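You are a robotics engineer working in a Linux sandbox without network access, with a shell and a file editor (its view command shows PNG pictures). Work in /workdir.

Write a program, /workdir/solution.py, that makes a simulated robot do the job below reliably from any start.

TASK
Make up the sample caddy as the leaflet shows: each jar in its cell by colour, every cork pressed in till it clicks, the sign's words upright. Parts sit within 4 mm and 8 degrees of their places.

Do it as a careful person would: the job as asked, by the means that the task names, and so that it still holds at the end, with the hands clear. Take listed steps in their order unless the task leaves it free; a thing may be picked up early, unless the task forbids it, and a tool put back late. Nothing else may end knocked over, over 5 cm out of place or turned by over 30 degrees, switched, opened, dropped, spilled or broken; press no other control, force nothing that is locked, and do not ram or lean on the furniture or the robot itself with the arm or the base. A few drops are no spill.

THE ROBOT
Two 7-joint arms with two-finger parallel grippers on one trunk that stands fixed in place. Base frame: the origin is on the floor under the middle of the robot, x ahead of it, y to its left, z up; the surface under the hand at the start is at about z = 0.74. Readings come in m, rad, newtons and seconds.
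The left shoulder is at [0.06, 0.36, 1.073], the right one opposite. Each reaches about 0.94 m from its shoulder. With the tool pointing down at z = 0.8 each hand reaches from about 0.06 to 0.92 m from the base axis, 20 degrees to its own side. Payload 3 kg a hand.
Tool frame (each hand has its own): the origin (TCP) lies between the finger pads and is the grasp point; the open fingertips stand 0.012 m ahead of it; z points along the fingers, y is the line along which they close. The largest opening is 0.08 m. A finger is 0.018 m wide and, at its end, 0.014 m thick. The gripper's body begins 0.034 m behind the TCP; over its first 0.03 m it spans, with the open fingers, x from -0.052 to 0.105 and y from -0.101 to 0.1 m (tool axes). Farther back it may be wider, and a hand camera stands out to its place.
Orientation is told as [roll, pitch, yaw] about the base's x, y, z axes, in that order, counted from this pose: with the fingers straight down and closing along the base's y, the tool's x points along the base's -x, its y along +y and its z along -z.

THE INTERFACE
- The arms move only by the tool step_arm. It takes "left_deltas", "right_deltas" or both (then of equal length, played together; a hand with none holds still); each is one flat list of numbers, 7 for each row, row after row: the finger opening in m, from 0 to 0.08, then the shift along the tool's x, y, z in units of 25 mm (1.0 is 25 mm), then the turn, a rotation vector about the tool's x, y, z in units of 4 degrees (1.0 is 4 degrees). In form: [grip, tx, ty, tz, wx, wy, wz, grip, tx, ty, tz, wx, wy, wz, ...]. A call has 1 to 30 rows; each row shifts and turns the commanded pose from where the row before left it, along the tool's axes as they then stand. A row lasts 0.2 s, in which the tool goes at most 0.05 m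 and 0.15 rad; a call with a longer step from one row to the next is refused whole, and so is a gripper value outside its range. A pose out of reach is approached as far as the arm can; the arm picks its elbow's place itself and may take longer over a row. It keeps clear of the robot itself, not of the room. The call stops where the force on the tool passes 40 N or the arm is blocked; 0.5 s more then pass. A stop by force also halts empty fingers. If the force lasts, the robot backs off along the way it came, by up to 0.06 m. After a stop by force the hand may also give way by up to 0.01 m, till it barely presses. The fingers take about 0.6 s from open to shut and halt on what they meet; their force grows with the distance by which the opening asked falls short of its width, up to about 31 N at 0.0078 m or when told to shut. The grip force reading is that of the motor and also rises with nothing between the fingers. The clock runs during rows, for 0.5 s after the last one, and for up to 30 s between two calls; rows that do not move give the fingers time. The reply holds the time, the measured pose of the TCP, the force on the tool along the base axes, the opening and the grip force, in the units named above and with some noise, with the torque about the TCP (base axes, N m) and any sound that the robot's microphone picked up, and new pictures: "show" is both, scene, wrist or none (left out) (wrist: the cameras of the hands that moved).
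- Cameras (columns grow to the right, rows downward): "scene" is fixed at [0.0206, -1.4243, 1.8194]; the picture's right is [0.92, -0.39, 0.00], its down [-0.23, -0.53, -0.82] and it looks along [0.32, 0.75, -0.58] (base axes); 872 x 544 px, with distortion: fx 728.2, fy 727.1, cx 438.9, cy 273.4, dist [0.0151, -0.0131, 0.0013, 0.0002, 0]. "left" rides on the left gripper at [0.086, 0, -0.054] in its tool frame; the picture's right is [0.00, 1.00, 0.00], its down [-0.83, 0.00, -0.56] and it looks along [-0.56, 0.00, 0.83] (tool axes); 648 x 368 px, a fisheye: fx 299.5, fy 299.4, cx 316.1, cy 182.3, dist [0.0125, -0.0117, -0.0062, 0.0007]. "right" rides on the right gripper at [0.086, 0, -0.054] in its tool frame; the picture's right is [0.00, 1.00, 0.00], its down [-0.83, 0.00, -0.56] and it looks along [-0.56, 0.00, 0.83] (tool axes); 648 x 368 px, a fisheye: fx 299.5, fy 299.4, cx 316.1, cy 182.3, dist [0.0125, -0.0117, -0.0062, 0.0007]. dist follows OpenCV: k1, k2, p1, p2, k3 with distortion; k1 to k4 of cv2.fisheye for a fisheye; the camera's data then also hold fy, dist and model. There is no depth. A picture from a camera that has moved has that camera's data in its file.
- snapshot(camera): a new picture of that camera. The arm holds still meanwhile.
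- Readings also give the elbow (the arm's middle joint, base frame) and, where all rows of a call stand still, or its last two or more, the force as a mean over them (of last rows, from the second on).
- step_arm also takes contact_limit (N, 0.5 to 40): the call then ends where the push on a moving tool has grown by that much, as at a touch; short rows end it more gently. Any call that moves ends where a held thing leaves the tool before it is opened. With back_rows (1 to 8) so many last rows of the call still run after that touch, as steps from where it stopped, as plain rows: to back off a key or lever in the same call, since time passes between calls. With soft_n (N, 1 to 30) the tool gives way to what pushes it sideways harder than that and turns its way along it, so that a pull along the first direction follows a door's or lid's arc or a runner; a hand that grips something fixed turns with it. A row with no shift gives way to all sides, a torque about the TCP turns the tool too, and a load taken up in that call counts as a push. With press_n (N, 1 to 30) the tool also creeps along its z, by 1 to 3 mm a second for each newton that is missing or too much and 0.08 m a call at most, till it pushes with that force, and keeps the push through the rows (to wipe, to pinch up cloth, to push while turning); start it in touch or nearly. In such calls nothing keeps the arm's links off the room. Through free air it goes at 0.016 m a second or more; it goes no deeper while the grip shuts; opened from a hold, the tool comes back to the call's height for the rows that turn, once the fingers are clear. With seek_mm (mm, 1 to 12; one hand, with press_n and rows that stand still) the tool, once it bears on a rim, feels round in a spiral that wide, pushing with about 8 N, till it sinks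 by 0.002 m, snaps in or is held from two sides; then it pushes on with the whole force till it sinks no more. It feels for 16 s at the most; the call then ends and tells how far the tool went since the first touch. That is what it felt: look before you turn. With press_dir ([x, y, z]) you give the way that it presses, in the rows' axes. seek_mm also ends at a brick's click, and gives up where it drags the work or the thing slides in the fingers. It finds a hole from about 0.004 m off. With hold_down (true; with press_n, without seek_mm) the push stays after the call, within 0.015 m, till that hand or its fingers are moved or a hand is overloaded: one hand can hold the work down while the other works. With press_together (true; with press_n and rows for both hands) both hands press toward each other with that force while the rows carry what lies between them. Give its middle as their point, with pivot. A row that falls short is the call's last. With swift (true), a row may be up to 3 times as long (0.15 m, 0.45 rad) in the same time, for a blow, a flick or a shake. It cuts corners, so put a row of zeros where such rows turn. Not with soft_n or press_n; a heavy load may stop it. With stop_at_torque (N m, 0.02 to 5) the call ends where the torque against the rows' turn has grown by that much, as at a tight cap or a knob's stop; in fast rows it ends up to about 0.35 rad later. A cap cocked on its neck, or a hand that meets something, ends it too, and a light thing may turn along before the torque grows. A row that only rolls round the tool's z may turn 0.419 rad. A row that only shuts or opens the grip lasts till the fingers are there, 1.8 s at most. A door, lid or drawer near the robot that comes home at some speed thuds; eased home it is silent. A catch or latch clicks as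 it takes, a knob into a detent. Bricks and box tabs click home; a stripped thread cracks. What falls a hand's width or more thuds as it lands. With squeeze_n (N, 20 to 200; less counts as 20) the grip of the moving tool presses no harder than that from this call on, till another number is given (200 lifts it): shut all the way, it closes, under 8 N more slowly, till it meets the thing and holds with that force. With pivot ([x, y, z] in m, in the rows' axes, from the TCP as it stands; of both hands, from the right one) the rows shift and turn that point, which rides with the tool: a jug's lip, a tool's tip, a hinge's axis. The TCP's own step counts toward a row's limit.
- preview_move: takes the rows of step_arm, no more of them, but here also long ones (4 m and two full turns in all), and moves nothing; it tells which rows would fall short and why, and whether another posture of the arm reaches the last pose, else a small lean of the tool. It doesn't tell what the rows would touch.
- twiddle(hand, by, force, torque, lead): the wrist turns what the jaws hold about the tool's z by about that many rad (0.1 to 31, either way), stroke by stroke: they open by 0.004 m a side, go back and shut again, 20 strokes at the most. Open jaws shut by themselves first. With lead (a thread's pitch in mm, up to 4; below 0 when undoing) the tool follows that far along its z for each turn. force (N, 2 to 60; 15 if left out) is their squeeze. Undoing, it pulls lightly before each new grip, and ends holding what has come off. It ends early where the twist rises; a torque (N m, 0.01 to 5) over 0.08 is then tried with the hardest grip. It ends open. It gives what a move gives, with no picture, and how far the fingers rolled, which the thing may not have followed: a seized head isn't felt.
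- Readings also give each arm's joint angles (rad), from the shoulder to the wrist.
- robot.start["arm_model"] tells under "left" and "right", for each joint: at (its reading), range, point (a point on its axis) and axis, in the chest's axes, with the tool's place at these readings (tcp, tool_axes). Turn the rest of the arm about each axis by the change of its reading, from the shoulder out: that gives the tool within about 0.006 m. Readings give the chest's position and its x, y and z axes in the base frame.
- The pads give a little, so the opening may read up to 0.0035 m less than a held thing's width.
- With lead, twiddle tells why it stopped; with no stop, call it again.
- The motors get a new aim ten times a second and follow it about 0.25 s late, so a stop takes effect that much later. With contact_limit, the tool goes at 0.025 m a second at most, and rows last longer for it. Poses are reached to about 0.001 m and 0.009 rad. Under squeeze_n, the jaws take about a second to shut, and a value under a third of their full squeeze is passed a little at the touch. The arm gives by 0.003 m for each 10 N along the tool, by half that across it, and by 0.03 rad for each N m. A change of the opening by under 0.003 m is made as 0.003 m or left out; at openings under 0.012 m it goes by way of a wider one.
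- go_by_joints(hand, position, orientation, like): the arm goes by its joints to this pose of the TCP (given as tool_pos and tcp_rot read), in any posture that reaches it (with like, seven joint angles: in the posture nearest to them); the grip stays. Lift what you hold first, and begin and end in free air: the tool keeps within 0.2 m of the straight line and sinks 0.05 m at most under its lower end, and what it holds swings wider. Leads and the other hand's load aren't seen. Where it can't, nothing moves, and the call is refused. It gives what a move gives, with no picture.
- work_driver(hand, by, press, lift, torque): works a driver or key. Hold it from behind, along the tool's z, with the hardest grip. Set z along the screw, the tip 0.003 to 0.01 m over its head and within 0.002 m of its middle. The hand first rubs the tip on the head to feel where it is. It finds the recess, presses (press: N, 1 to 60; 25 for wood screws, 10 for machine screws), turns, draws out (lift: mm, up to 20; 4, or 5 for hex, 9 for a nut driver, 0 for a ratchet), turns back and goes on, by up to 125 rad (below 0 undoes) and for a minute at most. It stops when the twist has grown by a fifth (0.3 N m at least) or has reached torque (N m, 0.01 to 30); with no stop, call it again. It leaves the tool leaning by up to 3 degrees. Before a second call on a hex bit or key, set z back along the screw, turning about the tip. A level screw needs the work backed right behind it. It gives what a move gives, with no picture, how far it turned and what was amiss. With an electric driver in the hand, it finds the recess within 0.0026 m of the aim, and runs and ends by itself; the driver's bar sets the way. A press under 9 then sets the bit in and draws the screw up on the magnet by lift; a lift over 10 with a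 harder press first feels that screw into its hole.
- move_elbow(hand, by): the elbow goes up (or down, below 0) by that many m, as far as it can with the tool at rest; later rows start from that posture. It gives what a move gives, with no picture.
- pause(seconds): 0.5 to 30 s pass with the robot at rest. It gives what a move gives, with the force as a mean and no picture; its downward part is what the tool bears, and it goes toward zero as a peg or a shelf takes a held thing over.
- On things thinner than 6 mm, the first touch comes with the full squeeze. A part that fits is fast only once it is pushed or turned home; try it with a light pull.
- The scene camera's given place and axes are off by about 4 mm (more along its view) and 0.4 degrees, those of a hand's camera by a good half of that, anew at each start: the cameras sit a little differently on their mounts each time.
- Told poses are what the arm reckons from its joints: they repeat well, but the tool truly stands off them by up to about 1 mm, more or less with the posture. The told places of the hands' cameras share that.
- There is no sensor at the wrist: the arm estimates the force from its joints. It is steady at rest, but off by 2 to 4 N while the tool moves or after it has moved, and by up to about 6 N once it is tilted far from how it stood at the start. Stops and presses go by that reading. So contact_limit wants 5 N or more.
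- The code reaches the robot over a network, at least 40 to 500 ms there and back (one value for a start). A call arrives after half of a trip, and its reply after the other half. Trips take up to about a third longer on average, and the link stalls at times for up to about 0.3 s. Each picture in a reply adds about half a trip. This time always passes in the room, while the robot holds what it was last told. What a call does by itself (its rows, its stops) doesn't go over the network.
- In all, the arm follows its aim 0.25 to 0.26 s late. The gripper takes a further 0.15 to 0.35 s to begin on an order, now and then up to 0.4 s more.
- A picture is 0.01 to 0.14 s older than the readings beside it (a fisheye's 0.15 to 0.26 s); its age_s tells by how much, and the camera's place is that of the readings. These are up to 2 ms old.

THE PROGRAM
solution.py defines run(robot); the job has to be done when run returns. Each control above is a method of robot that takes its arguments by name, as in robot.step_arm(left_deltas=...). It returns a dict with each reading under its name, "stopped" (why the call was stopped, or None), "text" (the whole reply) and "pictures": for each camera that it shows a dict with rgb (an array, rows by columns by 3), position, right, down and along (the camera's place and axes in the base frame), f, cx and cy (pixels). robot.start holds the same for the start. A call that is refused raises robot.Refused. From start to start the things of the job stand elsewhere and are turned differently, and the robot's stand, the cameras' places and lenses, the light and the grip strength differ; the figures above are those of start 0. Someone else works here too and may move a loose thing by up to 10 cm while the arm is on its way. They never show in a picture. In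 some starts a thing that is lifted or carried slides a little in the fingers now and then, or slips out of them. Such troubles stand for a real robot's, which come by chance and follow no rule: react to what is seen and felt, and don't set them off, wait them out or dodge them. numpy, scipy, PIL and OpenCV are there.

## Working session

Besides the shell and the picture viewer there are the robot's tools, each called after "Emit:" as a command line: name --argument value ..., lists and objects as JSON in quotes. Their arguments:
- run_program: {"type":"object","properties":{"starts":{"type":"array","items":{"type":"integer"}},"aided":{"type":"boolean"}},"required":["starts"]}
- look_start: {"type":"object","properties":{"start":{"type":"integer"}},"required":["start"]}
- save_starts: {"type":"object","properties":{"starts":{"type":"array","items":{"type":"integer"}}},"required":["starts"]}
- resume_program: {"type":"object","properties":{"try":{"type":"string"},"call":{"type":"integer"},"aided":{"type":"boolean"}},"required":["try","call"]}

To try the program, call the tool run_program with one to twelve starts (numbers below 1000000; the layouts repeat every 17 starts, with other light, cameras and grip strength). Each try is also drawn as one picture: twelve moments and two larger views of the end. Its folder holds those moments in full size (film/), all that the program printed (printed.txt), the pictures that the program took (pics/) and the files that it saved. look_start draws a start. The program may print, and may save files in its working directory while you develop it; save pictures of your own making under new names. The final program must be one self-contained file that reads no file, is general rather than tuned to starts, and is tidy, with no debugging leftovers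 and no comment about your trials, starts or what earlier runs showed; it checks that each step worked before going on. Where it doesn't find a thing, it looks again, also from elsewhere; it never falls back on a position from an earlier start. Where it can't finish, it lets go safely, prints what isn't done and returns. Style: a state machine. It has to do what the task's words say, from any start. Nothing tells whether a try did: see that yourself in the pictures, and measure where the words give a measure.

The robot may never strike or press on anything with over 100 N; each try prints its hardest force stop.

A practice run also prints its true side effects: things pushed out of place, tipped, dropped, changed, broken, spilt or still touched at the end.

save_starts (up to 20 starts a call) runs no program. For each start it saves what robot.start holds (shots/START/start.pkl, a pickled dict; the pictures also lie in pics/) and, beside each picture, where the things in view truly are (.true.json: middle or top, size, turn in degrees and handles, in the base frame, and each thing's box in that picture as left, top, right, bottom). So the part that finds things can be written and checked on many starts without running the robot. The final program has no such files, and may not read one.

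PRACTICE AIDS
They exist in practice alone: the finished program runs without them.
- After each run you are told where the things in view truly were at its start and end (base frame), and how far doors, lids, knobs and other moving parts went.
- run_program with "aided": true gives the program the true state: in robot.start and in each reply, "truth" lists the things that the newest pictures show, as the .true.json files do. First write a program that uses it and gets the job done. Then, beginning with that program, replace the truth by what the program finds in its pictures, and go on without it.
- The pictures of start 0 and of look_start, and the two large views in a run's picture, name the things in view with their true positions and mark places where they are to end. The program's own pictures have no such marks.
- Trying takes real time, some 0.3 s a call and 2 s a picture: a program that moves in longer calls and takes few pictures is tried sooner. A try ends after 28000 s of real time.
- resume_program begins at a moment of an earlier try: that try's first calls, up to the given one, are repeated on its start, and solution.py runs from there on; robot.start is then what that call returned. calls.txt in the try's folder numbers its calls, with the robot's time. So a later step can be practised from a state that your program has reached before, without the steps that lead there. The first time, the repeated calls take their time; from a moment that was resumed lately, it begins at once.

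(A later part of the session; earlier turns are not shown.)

View /workdir/v/a.png

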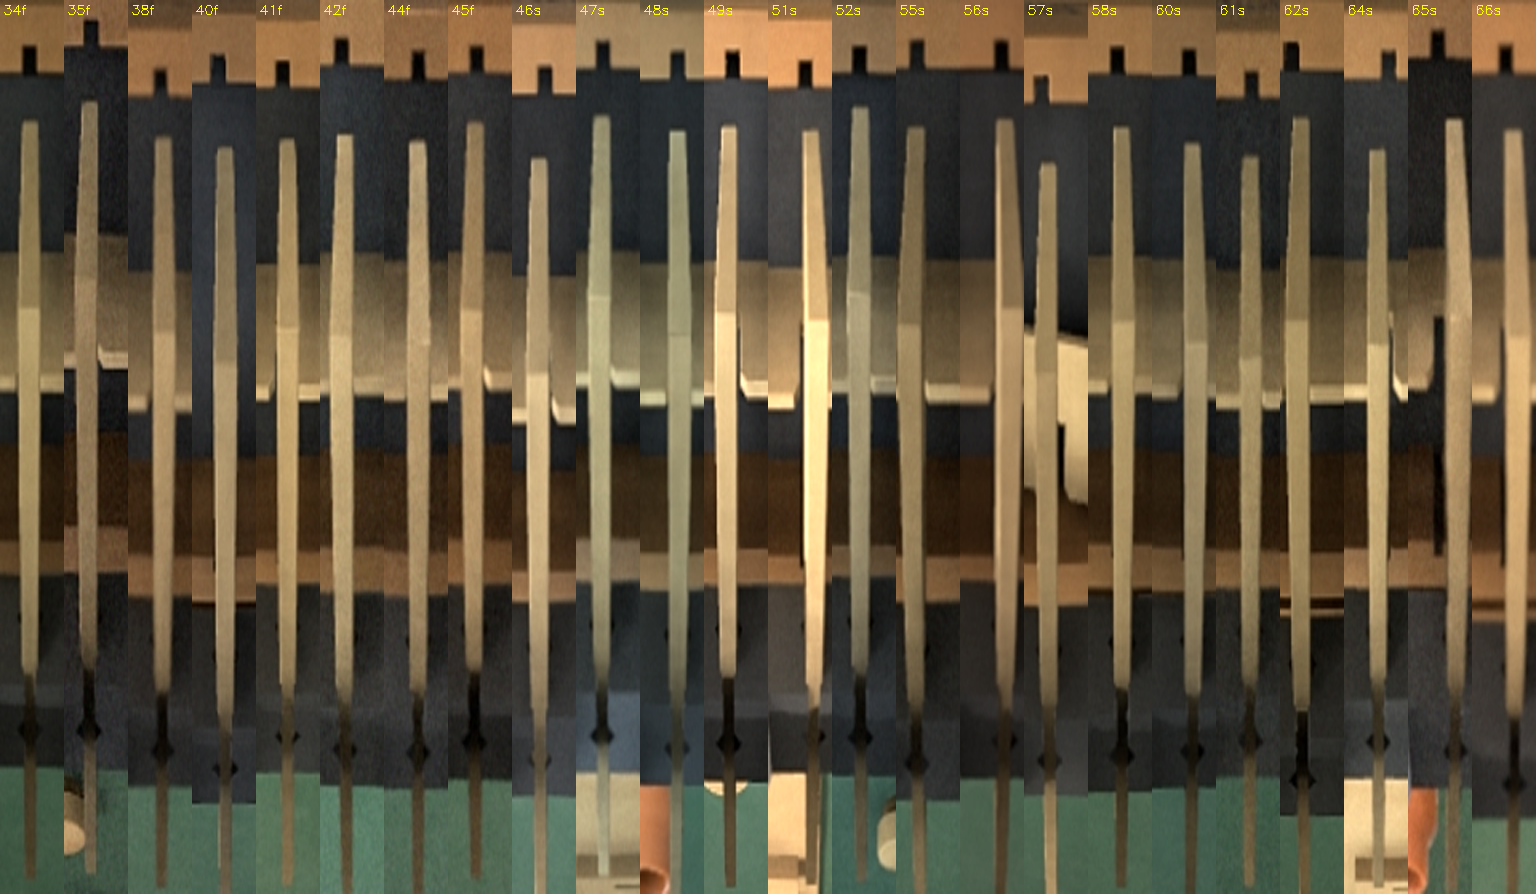

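```bash
cd /workdir && wc -l src/*.py && cat src/a_geom.py src/b_shapes.py src/c_parts.py
```

```text
  110 src/a_geom.py
  146 src/b_shapes.py
  103 src/c_parts.py
  244 src/d_vision.py
  163 src/e_find.py
  309 src/f_arm.py
  107 src/g_plan.py
  153 src/h_scene.py
  394 src/i_worker.py
  376 src/j_job.py
 2105 total
"""Makes up the sample caddy as the leaflet shows it.

The job is a state machine (class Job): survey the table, bring the caddy within reach
of both arms, then put in the dividers, the jars, the corks, the spoon and the sign.
Things are found by laying their known edges over the pictures of the hand cameras.
Poses are 4 x 4 matrices in the base frame; lengths are in m, angles in degrees unless
they belong to a rotation vector or a joint.
"""
import collections
import contextlib
import copy
import enum
import functools
import itertools
import math

import cv2
import numpy as np
from scipy.optimize import minimize
from scipy.spatial.transform import Rotation

cv2.setNumThreads(1)


# ------------------------------------------------------------------ poses

X, Y, Z = np.eye(3)


def unit(vectors):
    vectors = np.asarray(vectors, float)
    return vectors / (np.linalg.norm(vectors, axis=-1, keepdims=True) + 1e-12)


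def rotation(vector):
    return cv2.Rodrigues(np.asarray(vector, float))[0]


def rotation_vector(matrix):
    return Rotation.from_matrix(matrix).as_rotvec()


def frame(position=(0, 0, 0), axes=np.eye(3)):
    pose = np.eye(4)
    pose[:3, :3], pose[:3, 3] = axes, position
    return pose


def shift(x, y, z):
    return frame((x, y, z))


def turn(axis, degrees):
    return frame(axes=rotation(np.asarray(axis) * math.radians(degrees)))


def inverse(pose):
    return frame(-pose[:3, :3].T @ pose[:3, 3], pose[:3, :3].T)


def apply(pose, points):
    return np.asarray(points, float) @ pose[:3, :3].T + pose[:3, 3]


def origin(pose):
    return pose[:3, 3]


def moved(pose, offset):
    return frame(origin(pose) + offset, pose[:3, :3])


def placed(pose, position):
    return frame(position, pose[:3, :3])


def levelled(pose, height):
    """The pose set flat at a height."""
    return shift(*origin(pose)[:2], height) @ turn(Z, heading(pose[:3, 0]))


def swing_between(a, b):
    """The least turn that takes one direction to another."""
    return turn(unit(np.cross(a, b)), angle(a, b))


def heading(vector):
    return math.degrees(math.atan2(vector[1], vector[0]))


def angle(a, b):
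    return math.degrees(math.acos(np.clip(unit(a) @ unit(b), -1, 1)))


def wrapped(degrees):
    return (degrees + 180) % 360 - 180


def grid(reach, step):
    """Offsets that fill a box of the given half sizes."""
    lines = [np.arange(-round(r / step), round(r / step) + 1) * step for r in reach]
    return np.stack(np.meshgrid(*lines, indexing="ij"), -1).reshape(-1, 3)


def tool_pose(position, yaw=0.0, lean=0.0, toward=0.0):
    """The fingers point down, turned by yaw, their tips then swung toward a heading."""
    swing = turn(Z, toward) @ turn(Y, -lean) @ turn(Z, -toward)
    return placed(swing @ turn(Z, yaw) @ turn(Y, 180), position)


# ------------------------------------------------------------------ shapes

def box(xs, ys, zs):
    return np.array([sorted(xs), sorted(ys), sorted(zs)], float).T


def path(*corners):
    return list(zip(corners, corners[1:]))


def rectangle(xs, ys, z):
    (x0, x1), (y0, y1) = xs, ys
    return path((x0, y0, z), (x1, y0, z), (x1, y1, z), (x0, y1, z), (x0, y0, z))


def box_edges(solid):
    """The top rim and the upright edges of a box that stands on something."""
    xs, ys, (bottom, top) = solid.T
    return rectangle(xs, ys, top) + [((x, y, bottom), (x, y, top)) for x in xs for y in ys]


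def circle(x, y, z, radius):
    return path(*[(x + radius * math.cos(a), y + radius * math.sin(a), z)
                  for a in np.linspace(0, 2 * math.pi, 17)])


def along_lines(lines, step):
    """Points spread over straight lines, and the direction of the line at each."""
    points, directions = [np.zeros((0, 3))], [np.zeros((0, 3))]
    for start, end in np.array(lines, float).reshape(-1, 2, 3):
        count = max(1, round(np.linalg.norm(end - start) / step))
        points.append(start + np.outer(np.arange(1, count + 1) / (count + 1), end - start))
        directions.append(np.tile(unit(end - start), (count, 1)))
    return np.vstack(points), np.vstack(directions)


class Blocks:
    """A shape made of boxes, with the straight edges that show in a picture."""

    def __init__(self, boxes, lines=(), step=0.005):
        self.boxes = np.array(boxes)
        self.points, self.directions = along_lines(lines, step)
        low, high = self.boxes[:, 0].min(0), self.boxes[:, 1].max(0)
        self.centre, self.radius = (low + high) / 2, np.linalg.norm(high - low) / 2

    def skin(self):
        wires = sum((box_edges(b) + rectangle(*b.T[:2], b[0, 2]) for b in self.boxes), [])
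        return np.vstack([along_lines(wires, 0.012)[0], [start for start, _ in wires]])

    def outline(self, eye):
        shown = ~self.hides(self.points, eye, -0.0002)
        return self.points[shown], self.directions[shown]

    def hides(self, points, eye, margin):
        rays = (eye - points)[:, None] + 1e-12
        low = (self.boxes[:, 0] - margin - points[:, None]) / rays
        high = (self.boxes[:, 1] + margin - points[:, None]) / rays
        enter, leave = np.minimum(low, high).max(2), np.maximum(low, high).min(2)
        return ((enter < leave) & (leave > 0) & (leave < 1)).any(1)

    def distance(self, points):
        out = np.maximum(self.boxes[:, 0] - points[:, None], points[:, None] - self.boxes[:, 1])
        return (np.linalg.norm(np.maximum(out, 0), axis=2) + np.minimum(out.max(2), 0)).min(1)


class Plate(Blocks):
    """A thin plate that stands on its long edge, along x; it shows its rim, or edge-on both faces."""

    def __init__(self, length, height):
        self.length, self.height = length, height
        super().__init__([box((-length / 2, length / 2), (-0.0015, 0.0015), (0, height))])
        self.centre = np.array([0, 0, height / 2])
        rim = path(*[(x * length / 2, 0, z * height)
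                     for x, z in ((-1, 0), (1, 0), (1, 1), (-1, 1), (-1, 0))])
        self.points, self.directions = along_lines(rim, 0.003)
        self.normals = np.cross(Y, self.directions)
        self.corners = Blocks(self.boxes, [(np.add(corner, 0.001 * Y), np.add(corner, -0.001 * Y))
                                           for corner, _ in rim], 0.0002)

    def outline(self, eye):
        side = 0.0015 * Y * np.sign(eye[1])
        facing = ((eye - self.points) * self.normals).sum(1, keepdims=True) > 0
        points = self.points + np.where(facing, -side, side)
        if abs(eye[1]) > 0.01:
            return points, self.directions
        facing = facing[:, 0]
        corners, across = self.corners.outline(eye)
        return (np.vstack([self.points[facing] + 0.0015 * Y, self.points[facing] - 0.0015 * Y, corners]),
                np.vstack([self.directions[facing]] * 2 + [across]))


class Lathe:
    """A round shape about z, given by its profile and the rings (radius, height) that show."""

    def __init__(self, profile, rings, step=0.003):
        self.radii, self.heights = np.array(profile, float).T
        self.height, self.width = self.heights[-1], 2 * self.radii.max()
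        self.centre = np.array([0, 0, self.height / 2])
        self.radius = math.hypot(self.height, self.width) / 2
        flank, slope = along_lines(path(*[(r, 0, z) for r, z in profile]), step)
        steep = slope[:, 2] > 0.6
        self.flank, self.slope = flank[steep], slope[steep]
        spots = np.array([(r, z, a) for r, z in rings
                          for a in np.arange(0, 2 * math.pi - 1e-6, 2 * math.pi / round(5 * r / step))])
        r, z, a = spots.T
        self.points = np.c_[r * np.cos(a), r * np.sin(a), z]
        self.directions = np.c_[-np.sin(a), np.cos(a), 0 * a]
        self.skin = np.array([start for r, z in profile for start, _ in circle(0, 0, z, r)])

    def outline(self, eye):
        (r, _, z), (dr, _, dz) = self.flank.T, self.slope.T
        cosine = (r + dr / dz * (eye[2] - z)) / (math.hypot(eye[0], eye[1]) + 1e-9)
        r, z, dr, dz, cosine = (np.tile(v[abs(cosine) < 0.9], 2) for v in (r, z, dr, dz, cosine))
        a = math.atan2(eye[1], eye[0]) + np.arccos(cosine) * np.repeat([1, -1], len(r) // 2)
        points = np.vstack([self.points, np.c_[r * np.cos(a), r * np.sin(a), z]])
        directions = np.vstack([self.directions, np.c_[dr * np.cos(a), dr * np.sin(a), dz]])
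        shown = ~self.hides(points, eye, -0.0003)
        return points[shown], directions[shown]

    def hides(self, points, eye, margin):
        rays = unit(eye - points)
        nearest = ((self.centre - points) * rays).sum(1, keepdims=True)
        steps = np.maximum(nearest - self.radius, 0) + self.radius * np.linspace(0.04, 2, 20)
        probes = points[:, None] + steps[..., None] * rays[:, None]
        return (self.distance(probes) < margin).any(1)

    def distance(self, points):
        z = points[..., 2]
        out = np.hypot(points[..., 0], points[..., 1]) - np.interp(z, self.heights, self.radii)
        beyond = np.maximum(-z, z - self.height)
        return np.where((out > 0) & (beyond > 0), np.hypot(out, beyond), np.maximum(out, beyond))


def gap(body, others):
    """The least distance between a (shape, pose) pair and other such pairs, 0.05 m at most."""
    shape, pose = body
    least = 0.05
    for other, other_pose in others:
        relative = inverse(pose) @ other_pose
        if shape.distance(apply(relative, other.centre)[None])[0] < other.radius + least:
            least = min(least, shape.distance(apply(relative, other.skin)).min(),
                        other.distance(apply(inverse(relative), shape.skin)).min())
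    return least


# ------------------------------------------------------------------ the things of the job

TABLE = 0.740
BOARD = 0.748

# The caddy's frame lies on the table under its middle: x toward the spoon, y toward the sign.
CADDY_FLOOR, CADDY_TOP = 0.014, 0.044
CAVITY_X, CAVITY_Y = (-0.088, 0.056), (-0.055, 0.040)
CAVITY_MIDDLE = (-0.016, -0.0075)
CELL_PITCH = 0.049
SLOT_MIDDLE = (-0.016, 0.056)
SPOON_HOLE = (0.080, -0.0075)

# The leaflet's view from above: (column from the spoon's end, row from the sign's side).
CELLS = {"red": (0, 0), "yellow": (1, 0), "green": (2, 0),
         "blue": (0, 1), "orange": (1, 1), "purple": (2, 1)}

LEAFLET_LEAN = 28
TABLE_COLOUR = (60, 81, 66)

# Middle and half width of the hue in degrees, then the ranges of saturation and value.
COLOURS = {
    "red": (1, 12, (0.50, 1), (0.12, 1)),
    "orange": (23, 8, (0.68, 1), (0.25, 1)),
    "yellow": (49, 10, (0.62, 1), (0.20, 1)),
    "green": (118, 22, (0.39, 1), (0.10, 1)),
    "blue": (222, 18, (0.35, 1), (0.12, 1)),
    "purple": (277, 28, (0.22, 1), (0.10, 1)),
    "tan": (34, 12, (0.20, 0.66), (0.25, 1)),
    "wood": (29, 14, (0.28, 0.8), (0.10, 1)),
    "table": (137, 40, (0.13, 0.45), (0.08, 1)),
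    "white": (0, 180, (0, 0.2), (0.3, 1)),
    "dark": (0, 180, (0, 0.35), (0, 0.22)),
}


def caddy_shape():
    xs, ys, up = (-0.098, 0.098), (-0.065, 0.065), (0, CADDY_TOP)
    walls = [box(xs, ys, (0, CADDY_FLOOR))]
    walls += [box(xs, pair, up) for pair in zip(ys, CAVITY_Y)]
    walls += [box(pair, ys, up) for pair in zip(xs, CAVITY_X)]
    (x, y), half = SLOT_MIDDLE, np.array([-1, 1])
    lines = rectangle(xs, ys, CADDY_TOP) + rectangle(CAVITY_X, CAVITY_Y, CADDY_TOP)
    lines += rectangle(x + 0.0655 * half, y + 0.0019 * half, CADDY_TOP)
    lines += rectangle(CAVITY_X, CAVITY_Y, CADDY_FLOOR) + circle(*SPOON_HOLE, CADDY_TOP, 0.0055)
    return Blocks(walls, lines)


def rack_shape():
    """The rack's frame lies on its board under the sign, with the axes of the plates."""
    rails = [box((-0.083, 0.083), (y - 0.009, y + 0.009), (0, height))
             for y, height in ((0, 0.025), (-0.045, 0.012), (-0.09, 0.012), (-0.135, 0.012))]
    solids = rails + [box((0.133, 0.167), (-0.067, -0.033), (0, 0.025))]
    board = box((-0.10, 0.20), (-0.30, 0.02), (TABLE - BOARD, 0))
    return Blocks(solids + [board], sum(map(box_edges, solids + [board]), []), 0.008)


def leaflet_shape():
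    """The sheet's rim, its printed border and the easel's foot; the frame leans with it, at its lower left corner."""
    lines = [((0, y, 0), apply(turn(Y, -LEAFLET_LEAN), (0.12, y, 0))) for y in (0, -0.42)]
    for inset in (0, 0.01):
        lines += path((0, -inset, 0.3), (0, -inset, inset), (0, inset - 0.42, inset), (0, inset - 0.42, 0.3))
    return Blocks([box((0, 0.25), (-0.42, 0), (0, 0.42))], lines, 0.008)


@functools.lru_cache(maxsize=None)
def hand_shape(opening_mm):
    """The fingers, the gripper's body, its camera and the wrist, in the tool frame."""
    solids = [box((-0.034, 0.034), (-0.103, 0.103), (-0.11, -0.034)),
              box((0.034, 0.105), (-0.02, 0.02), (-0.08, -0.036)),
              box((-0.052, 0.052), (-0.052, 0.052), (-0.26, -0.055))]
    for side in (-1, 1):
        for across, zs in (((0, 0.0145), (-0.007, 0.012)), ((0.004, 0.023), (-0.014, -0.003)),
                           ((0.010, 0.036), (-0.034, -0.011))):
            solids.append(box((-0.009, 0.009), side * (np.add(across, opening_mm / 2000)), zs))
    return Blocks(solids)


CADDY = caddy_shape()
RACK = rack_shape()
JAR_BOARD = Blocks([RACK.boxes[-1]], box_edges(RACK.boxes[-1]), 0.008)
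LEAFLET = leaflet_shape()
LONG_DIVIDER = Plate(0.151, 0.040)
SHORT_DIVIDER = Plate(0.102, 0.040)
SIGN = Plate(0.130, 0.115)
JAR = Lathe([(0.0198, 0), (0.0213, 0.002), (0.0213, 0.0405), (0.0155, 0.0465), (0.0155, 0.060)],
            [(0.0208, 0.0005), (0.0155, 0.060), (0.0123, 0.060)])
CORK = Lathe([(0.0112, 0), (0.012, 0.009), (0.016, 0.0091), (0.016, 0.0215), (0.0147, 0.023)],
             [(0.0112, 0), (0.0158, 0.0091), (0.0155, 0.0225)], 0.0025)
SPOON = Lathe([(0.002, 0), (0.005, 0.004), (0.005, 0.075), (0.012, 0.085), (0.012, 0.099), (0.003, 0.109)],
              [(0.003, 0.001)])
ON_JAR = shift(0, 0, 0.051)
FINGERTIPS = 0.012
PLATE_WIDTHS = (0.001, 0.005)

# The leans from upright at which round things come to rest.
TILTS = {JAR: (0, 20, 90), CORK: (0, 20, 62, 92, 180)}

# How near to its seat the hand takes a part at most, and how near shows that the part has gone in.
DEPTHS = {LONG_DIVIDER: (0.0, 0.010), SHORT_DIVIDER: (0.016, 0.019), JAR: (-0.001, 0.012),
          CORK: (0.0, 0.0055), SPOON: (-0.002, 0.005), SIGN: (-0.002, 0.005)}
```

```bash
cd /workdir && cat src/d_vision.py src/e_find.py
```

```text
# ------------------------------------------------------------------ seeing

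PIXEL = 0.001


def sample(image, pixels, method=cv2.INTER_LINEAR):
    """An image's values at pixels given as an array of rows by columns by two."""
    return cv2.remap(image, np.ascontiguousarray(pixels, np.float32), None, method)


def white_balance(picture):
    """The gains that give the table top, which fills much of the picture, its known colour."""
    pixels = cv2.blur(np.asarray(picture["rgb"], np.float32), (5, 5))[::4, ::4].reshape(-1, 3)
    casts = np.log(pixels[(pixels[:, 1] > 25) & (pixels[:, 1] < 170)] / TABLE_COLOUR + 0.01)
    casts -= casts[:, 1:2]
    cast = np.zeros(3)
    for reach in (0.18, 0.12, 0.08, 0.06):
        alike = np.linalg.norm(casts - cast, axis=1) < reach
        cast = np.median(casts[alike], axis=0) if alike.sum() > 100 else cast
    return np.exp(-cast).astype(np.float32)


class View:
    """One picture of a hand camera. `blockers` are the (shape, pose) pairs of the hands and their loads."""

    def __init__(self, picture, mount, gains, blockers):
        self.picture, self.rgb, self.gains = picture, np.asarray(picture["rgb"]), gains
        axes = Rotation.from_matrix(np.array([picture[k] for k in ("right", "down", "along")]).T)
        self.told = frame(picture["position"], axes.as_matrix())
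        self.camera = self.told @ mount
        self.focal = np.array([picture["f"], picture["fy"]])
        self.middle = np.array([picture["cx"], picture["cy"]])
        self.distortion = picture["dist"]
        self.blockers = blockers

    @property
    def eye(self):
        return origin(self.camera)

    def shrunk(self, point):
        """The picture with pixels that span a millimetre at a point, in which rounded edges look crisp."""
        scale = min(1.0, np.linalg.norm(point - self.eye) / (PIXEL * self.focal[0]))
        (f, fy), (cx, cy) = self.focal * scale, (self.middle + 0.5) * scale - 0.5
        rgb = cv2.resize(self.rgb, None, fx=scale, fy=scale, interpolation=cv2.INTER_AREA)
        return View(dict(self.picture, rgb=rgb, f=f, fy=fy, cx=cx, cy=cy),
                    inverse(self.told) @ self.camera, self.gains, self.blockers)

    def project(self, points):
        local = (points - self.eye) @ self.camera[:3, :3]
        out = np.hypot(local[..., 0], local[..., 1]) + 1e-12
        off_axis = np.minimum(np.arctan2(out, local[..., 2]), 1.3)
        bent = off_axis * np.polyval([*self.distortion[::-1], 1], off_axis ** 2)
        return local[..., :2] * (bent / out)[..., None] * self.focal + self.middle

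    def linearised(self, points):
        """The pixels of points, and how they move with a shift (point, base axis, pixel axis)."""
        pixels = self.project(points[:, None] + np.vstack([np.zeros(3), 1e-4 * np.eye(3)]))
        return pixels[:, 0], (pixels[:, 1:] - pixels[:, :1]) / 1e-4

    def shows(self, points, others=(), own=None):
        """Which points lie in the lens's circle with no hand or other thing before them."""
        half = np.array(self.rgb.shape[1::-1]) / 2
        off = self.project(points) - half
        shown = (abs(off) < half - 4).all(1) & (np.linalg.norm(off, axis=1) < 0.93 * half[0])
        blockers = [(shape, pose) for shape, pose in self.blockers if shape is not own]
        for things, margin in ((blockers, 0.002), (others, 0.0)):
            for shape, pose in things:
                if shown.any():
                    back = inverse(pose)
                    shown[shown] = ~shape.hides(apply(back, points[shown]), apply(back, self.eye), margin)
        return shown

    def edges_of(self, shape, pose, others=()):
        """The shape's visible edge points, with pixels, pixel shifts and normals in the picture."""
        points, directions = shape.outline(apply(inverse(pose), self.eye))
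        points, directions = apply(pose, points), directions @ pose[:3, :3].T
        shown = self.shows(points, others, shape)
        pixels, shifts = self.linearised(points[shown])
        along = unit(np.einsum("pa,pab->pb", directions[shown], shifts))
        return points[shown], pixels, shifts, np.c_[-along[:, 1], along[:, 0]]

    def smooth(self):
        return cv2.GaussianBlur(self.rgb * self.gains, (0, 0), 0.7)

    def edge_field(self):
        """Cosine and sine of twice the gradient's direction, fading where the picture is flat."""
        light = np.log(self.smooth + 25)
        dx, dy = (cv2.Sobel(light, -1, *order, scale=1 / 8) for order in ((1, 0), (0, 1)))
        tensor = np.dstack([(dx * dx).sum(2), (dy * dy).sum(2), (dx * dy).sum(2)])
        xx, yy, xy = cv2.split(cv2.GaussianBlur(tensor, (0, 0), 0.7))
        return np.dstack([xx - yy, 2 * xy]) / (xx + yy + 0.018 ** 2)[..., None]

    def has_colour(self, points, colour):
        middle, width, saturation, value = COLOURS[colour]
        found = sample(self.smooth, self.project(points)) / 255
        h, s, v = cv2.split(cv2.cvtColor(found, cv2.COLOR_RGB2HSV))
        return ((abs(wrapped(h - middle)) <= width) & (s >= saturation[0]) & (s <= saturation[1])
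                & (v >= value[0]) & (v <= value[1]))

    def edge_strength(self, points):
        strength = cv2.GaussianBlur(np.linalg.norm(self.edge_field, axis=2), (0, 0), 2)
        return sample(strength, self.project(points))

    def nearest_edges(self, pixels, normals, reach):
        """How far along its normal the picture's edge lies from each pixel, and its contrast."""
        steps = np.arange(-reach - 1.5, reach + 1.6, 0.25)
        profile = sample(self.smooth, pixels[:, None] + normals[:, None] * steps[:, None], cv2.INTER_CUBIC)
        contrast = np.linalg.norm(profile[:, 6:] - profile[:, :-6], axis=2)
        before, here, after = contrast[:, :-2], contrast[:, 1:-1], contrast[:, 2:]
        steps = steps[4:-4]
        merit = np.sqrt(here) * np.exp(-0.5 * (steps / reach) ** 2) * (here >= before) * (here > after)
        pick = np.arange(len(pixels)), merit.argmax(1)
        bend = np.minimum(before[pick] - 2 * here[pick] + after[pick], -1e-6)
        return steps[pick[1]] + 0.125 * (before[pick] - after[pick]) / bend, here[pick] * (merit[pick] > 0)


def match(shape, pose, views, offsets=np.zeros((1, 3)), others=()):
    """How well the pictures show the shape's edges, from 0 to 1, for each offset of the pose."""
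    total, count = np.zeros(len(offsets)), 0
    for view in views:
        _, pixels, shifts, normals = view.edges_of(shape, pose, others)
        if len(pixels):
            spots = pixels + (offsets @ shifts.transpose(1, 0, 2).reshape(3, -1)).reshape(len(offsets), -1, 2)
            wanted = np.c_[normals[:, 0] ** 2 - normals[:, 1] ** 2, 2 * normals.prod(1)]
            total += sample(view.edge_field, spots).reshape(len(offsets), -1) @ wanted.ravel()
            count += len(pixels)
    return total / (count + 10)


def search(shape, poses, views, offsets, others=()):
    """The best (match, pose) among the poses, each tried at all the offsets."""
    best = -1.0, poses[0]
    for pose in poses:
        scores = match(shape, pose, views, offsets, others)
        if scores.max() > best[0]:
            best = scores.max(), moved(pose, offsets[scores.argmax()])
    return best


def edge_equations(shape, pose, view, others, reach):
    """Points, pixel misses and the misses' gradients, weighted against stray edges."""
    points, pixels, shifts, normals = view.edges_of(shape, pose, others)
    if not len(points):
        return points, np.zeros(0), points
    miss, contrast = view.nearest_edges(pixels, normals, reach)
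    weight = np.clip(contrast / 25 - 0.15, 0, 1) / np.sqrt(1 + (miss / (0.3 * reach)) ** 2) / reach
    return points, miss * weight, np.einsum("pab,pb->pa", shifts, normals) * weight[:, None]


def turned(shape, pose, axis, degrees):
    middle = frame(apply(pose, shape.centre))
    return middle @ turn(axis, degrees) @ inverse(middle) @ pose


def twisted(pose, about, twist):
    """The pose after a shift and a turn that are given in the frame `about`."""
    return about @ frame(twist[:3], rotation(twist[3:])) @ inverse(about) @ pose


def twist_rows(points, gradients, about):
    axes = about[:3, :3]
    return np.hstack([gradients @ axes, np.cross(points - origin(about), gradients) @ axes])


def fit(shape, pose, views, freedom, axes=np.eye(3), others=(), reaches=(4, 3, 2, 2, 1.5, 1.5)):
    """Lays the shape's edges on those of the pictures.

    `freedom` tells how far the shape may shift along and turn about `axes`.
    """
    spread = np.r_[freedom[:3], np.radians(freedom[3:])]
    start, gone = pose, np.zeros(6)
    about = frame(apply(pose, shape.centre), axes)
    for reach in reaches:
        points, misses, gradients = (np.concatenate(part) for part in zip(
            *(edge_equations(shape, pose, view, others, reach) for view in views)))
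        rows = twist_rows(points, gradients, about) * spread
        gone += np.linalg.solve(rows.T @ rows + np.eye(6), rows.T @ misses - gone)
        pose = twisted(start, about, gone * spread)
    return pose


def fit_mount(shape, pose, views):
    """How a camera sits off its told place, from its pictures of one shape that lies flat."""
    spread = np.r_[0.004, 0.004, 0, 0, 0, 0.05, [0.003] * 3, [0.005] * 3]
    start, about, gone = pose, frame(origin(pose)), np.zeros(12)
    for view in views:
        view.camera = view.told
    poses = [turned(shape, pose, Z, degrees) for degrees in (-1, 0, 1)]
    offsets = [origin(search(shape, poses, [view], grid([0.009] * 3, 0.001))[1]) - origin(pose) for view in views]
    rows = np.vstack([np.c_[X, Y, -view.told[:3, :3]] for view in views])
    shifts = [0, 1, 6, 7, 8]
    gone[shifts] = np.linalg.lstsq(rows, np.concatenate(offsets), rcond=None)[0] / spread[shifts]
    for reach in (6, 4, 3, 2, 2, 1.5, 1.5, 1.5):
        pose = twisted(start, about, (gone * spread)[:6])
        mount = twisted(np.eye(4), np.eye(4), (gone * spread)[6:])
        rows, misses = [], []
        for view in views:
            view.camera = view.told @ mount
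            points, miss, gradients = edge_equations(shape, pose, view, (), reach)
            rows.append(np.hstack([twist_rows(points, gradients, about),
                                   -twist_rows(points, gradients, view.camera)]) * spread)
            misses.append(miss)
        rows = np.vstack(rows)
        gone += np.linalg.solve(rows.T @ rows + np.eye(12), rows.T @ np.concatenate(misses) - gone)
    return mount, pose


def ground_map(views, measure, height, area):
    """Spots 5 mm apart over an area (x0, x1, y0, y1), and a measure's mean over the pictures."""
    xs, ys = np.arange(*area[:2], 0.005), np.arange(*area[2:], 0.005)
    spots = np.stack(np.meshgrid(xs, ys, [height], indexing="ij"), -1)[:, :, 0]
    votes, weights = np.zeros(spots.shape[:2]), np.zeros(spots.shape[:2])
    for view in views:
        steepness = unit(view.eye - spots)[..., 2]
        weight = steepness ** 4 * (steepness > 0.55)
        weight[weight > 0] *= view.shows(spots[weight > 0])
        votes += weight * measure(view, spots)
        weights += weight
    return spots, votes / (weights + 0.01)


def colour_map(views, colour, height, area):
    return ground_map(views, lambda view, spots: view.has_colour(spots, colour), height, area)


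def peaks(spots, share, size, count, least):
    """The spots about which a patch of that size is richest, the best first."""
    share = cv2.GaussianBlur(share, (0, 0), size / 0.015)
    found = []
    while len(found) < count and share.max() > least:
        found.append(spots.reshape(-1, 3)[share.argmax()])
        share[np.linalg.norm(spots - found[-1], axis=2) < size] = 0
    return found


def best_views(views, point, count=3):
    """The pictures that show a point from nearest by."""
    around = point + grid((0.02, 0.02, 0), 0.02)
    merit = [view.shows(around).mean() / np.linalg.norm(view.eye - point) ** 2 for view in views]
    return [views[i] for i in np.argsort(merit)[::-1][:count] if merit[i] >= 0.3 * max(merit)]


# ------------------------------------------------------------------ finding things

FLAT = np.array([0.004, 0.004, 0, 0, 0, 3])
ROUND_MATCH = 0.48


def best(findings):
    """The best of some (match, pose) pairs."""
    return max(findings, key=lambda each: each[0], default=(0.0, None))


def centred(shape, pose, spot):
    """The pose, shifted level so that the shape's middle comes over the spot."""
    return moved(pose, (spot - apply(pose, shape.centre)) * (1, 1, 0))


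def settle(shape, pose, views, reach, turns=(0,), others=(), freedom=FLAT):
    """Looks for a shape that rests near a pose; gives (match, pose)."""
    poses = [turned(shape, pose, Z, degrees) for degrees in turns]
    offsets = grid((reach, reach, 0), np.clip(reach / 8, 0.001, 0.003))
    pose = fit(shape, search(shape, poses, views, offsets, others)[1], views, freedom, others=others)
    return match(shape, pose, views, others=others)[0], pose


def scan(shape, pose, views):
    """Looks for a flat-lying shape that has been pushed away from a pose."""
    offsets = grid((0.03, 0.03, 0), 0.003)
    rough = best(search(shape, [moved(turned(shape, pose, Z, degrees), tile) for degrees in range(-30, 31, 5)],
                        views, offsets) for tile in grid((0.12, 0.12, 0), 0.06) if np.linalg.norm(tile) < 0.15)
    return settle(shape, rough[1], views, 0.004, (-2, 0, 2))


def find_caddy(views, area):
    """The caddy is looked for about dark patches amid wood, which could be its floor."""
    spots, dark = colour_map(views, "dark", TABLE + CADDY_FLOOR, area)
    wood = cv2.GaussianBlur(colour_map(views, "wood", TABLE + CADDY_TOP, area)[1], (0, 0), 8)
    bare = colour_map(views, "table", TABLE + CADDY_FLOOR, area)[1]
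    found = (0.0, None)
    for spot in peaks(spots, dark * wood * (1 - 0.7 * bare), 0.06, 6, 0.005):
        near = best_views(views, spot)
        poses = [shift(*spot[:2], TABLE) @ turn(Z, yaw) @ shift(*np.negative(CAVITY_MIDDLE), 0)
                 for yaw in range(0, 360, 5)]
        rough = search(CADDY, poses, near, grid((0.036, 0.036, 0), 0.003))[1]
        found = best([found, settle(CADDY, rough, near, 0.004, (-2, 0, 2))])
        if found[0] > 0.6:
            break
    return found


def find_boards(views, area):
    """The rack and the jars' board, each as (match, pose), from the large tan patches."""
    boards = []
    for spot in peaks(*colour_map(views, "tan", BOARD, area), 0.25, 2, 0.3):
        near = best_views(views, spot)
        facing = centred(JAR_BOARD, shift(*spot) @ turn(Z, -90), spot)
        score, pose = settle(JAR_BOARD, facing, near, 0.054, range(-30, 31, 3))
        boards.append((settle(RACK, pose, near, 0.006, (-1, 0, 1)), (score, pose)))
    boards.sort(key=lambda each: each[1][0] - each[0][0])
    return best(rack for rack, _ in boards[:1]), best(board for _, board in boards[1:])


def find_table(views):
    """The part of the table that the job is on, as (x0, x1, y0, y1)."""
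    spots, bare = colour_map(views, "table", TABLE, (0.30, 0.80, -0.75, 0.85))
    ys = spots[0, bare.mean(0) > 0.3, 1]
    return (0.24, 1.0, ys[0], ys[-1]) if len(ys) > 100 else None


def room_shape(area):
    """What the hands must keep off: the table and what stands at its ends."""
    right, left = area[2:]
    return Blocks([box((0.2, 1.3), (right, left), (0.6, TABLE)),
                   box((-0.6, 1.3), (left, left + 0.3), (0, 1.8)),
                   box((0.2, 1.3), (right - 0.5, right), (0.6, 0.86))])


def find_leaflet(views, area, behind, others):
    """The leaflet leans back on its easel; its foot is the white band beyond x = behind."""
    spots, white = colour_map(views, "white", TABLE + 0.004, (behind, behind + 0.06, area[2] + 0.1, area[3] - 0.1))
    band = (white > 0.5).sum(0) >= 2
    band &= np.convolve(band, np.ones(16))[:len(band)] > 10
    if band.sum() < 12:
        return 0.0, None
    foot = np.median(spots[(white > 0.5).argmax(0)[band], 0, 0])
    corner = shift(foot, spots[0, band, 1].max(), TABLE)
    return settle(LEAFLET, corner @ turn(Y, LEAFLET_LEAN), views, 0.024, others=others)


def resting_poses(shape, tilt, ground=TABLE):
    """The ways in which a round thing may rest at a tilt."""
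    poses = [turn(Z, yaw) @ turn(Y, tilt) for yaw in range(0, 360, 360 if tilt % 180 == 0 else 45 if tilt < 45 else 20)]
    return [moved(pose, Z * (ground - apply(pose, shape.skin)[:, 2].min())) for pose in poses]


def find_round(shape, spot, views, reach, others=(), grounds=(TABLE, BOARD)):
    """Looks for a jar or a cork about a spot, however it rests; leaning is taken as less likely."""
    small, offsets = [view.shrunk(spot) for view in views], grid((reach, reach, 0), 0.002)
    found = []
    for tilt, ground in itertools.product(TILTS[shape], grounds):
        rough = [search(shape, [centred(shape, pose, spot)], small, offsets, others)
                 for pose in resting_poses(shape, tilt, ground)]
        freedom = np.array([0.003, 0.003, 0.001] + [3 if tilt % 180 else 0.3] * 2 + [8])
        for _, pose in sorted(rough, key=lambda each: -each[0])[:2]:
            pose = fit(shape, pose, small, freedom, others=others, reaches=(3, 2, 1.5))
            pose = search(shape, [pose], views, grid([0.001] * 3, 0.0005), others)[1]
            pose = fit(shape, pose, views, freedom, others=others, reaches=(3, 2, 1.5))
            found.append((match(shape, pose, views, others=others)[0] - 0.08 * (tilt == 20), pose))
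    return best(found)


def find_jar(colour, views, area, others=()):
    """A jar is looked for about the patches of its colour."""
    found = (0.0, None)
    for spot in peaks(*colour_map(views, colour, TABLE + 0.035, area), 0.05, 6, 0.12):
        near = best_views(views, spot)
        score, pose = find_round(JAR, spot, near, 0.016, others)
        if colour_share(JAR, pose, near, colour) > 0.3:
            found = best([found, (score, pose)])
        if found[0] > 0.55:
            break
    return found


def colour_share(shape, pose, views, colour):
    """How much of a round thing's core has the colour in the pictures."""
    core = apply(pose, shape.centre + grid((shape.width / 3, shape.width / 3, shape.height / 2.5), 0.005))
    seen = np.concatenate([view.has_colour(core[None], colour)[0, view.shows(core)] for view in views])
    return seen.sum() / (len(seen) + 1)


def find_corks(views, area, others=()):
    """Corks are looked for wherever the pictures are tan and not plain; the best come first."""
    height = TABLE + 0.017
    spots, tan = colour_map(views, "tan", height, area)
    busy = ground_map(views, View.edge_strength, height, area)[1]
    likely = (cv2.blur(tan, (3, 3)) > 0.5) & (cv2.blur(busy, (7, 7)) > 0.12)
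    for shape, pose in others:
        likely[likely] = shape.distance(apply(inverse(pose), spots[likely] + 0.002 * Z)) > 0.008
    offsets = np.vstack([grid((0.02, 0.02, 0), 0.0025) + Z * lift for lift in (0, 0.008)])
    poses = resting_poses(CORK, 0) + resting_poses(CORK, 90)[::2]
    rough = []
    for row, column in np.unique(np.argwhere(likely) // 8, axis=0):
        spot = spots[0, 0] + np.array([8 * row + 3.5, 8 * column + 3.5, 0]) * 0.005
        rough.append(search(CORK, [centred(CORK, pose, spot) for pose in poses], best_views(views, spot), offsets, others))
    corks = []
    for score, pose in distinct(rough)[:12]:
        spot = apply(pose, CORK.centre)
        near = best_views(views, spot)
        score, pose = find_round(CORK, spot, near, 0.008, others)
        if colour_share(CORK, pose, near, "tan") > 0.5 and gap((CORK, pose), others) > -0.005:
            corks.append((score, pose))
    return distinct(corks)


def distinct(corks):
    """Of (match, pose) pairs that overlap only the best is kept."""
    kept = []
    for score, pose in sorted(corks, key=lambda each: -each[0]):
        if all(np.linalg.norm(apply(pose, CORK.centre) - apply(other, CORK.centre)) > 0.028 for _, other in kept):
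            kept.append((score, pose))
    return kept
```

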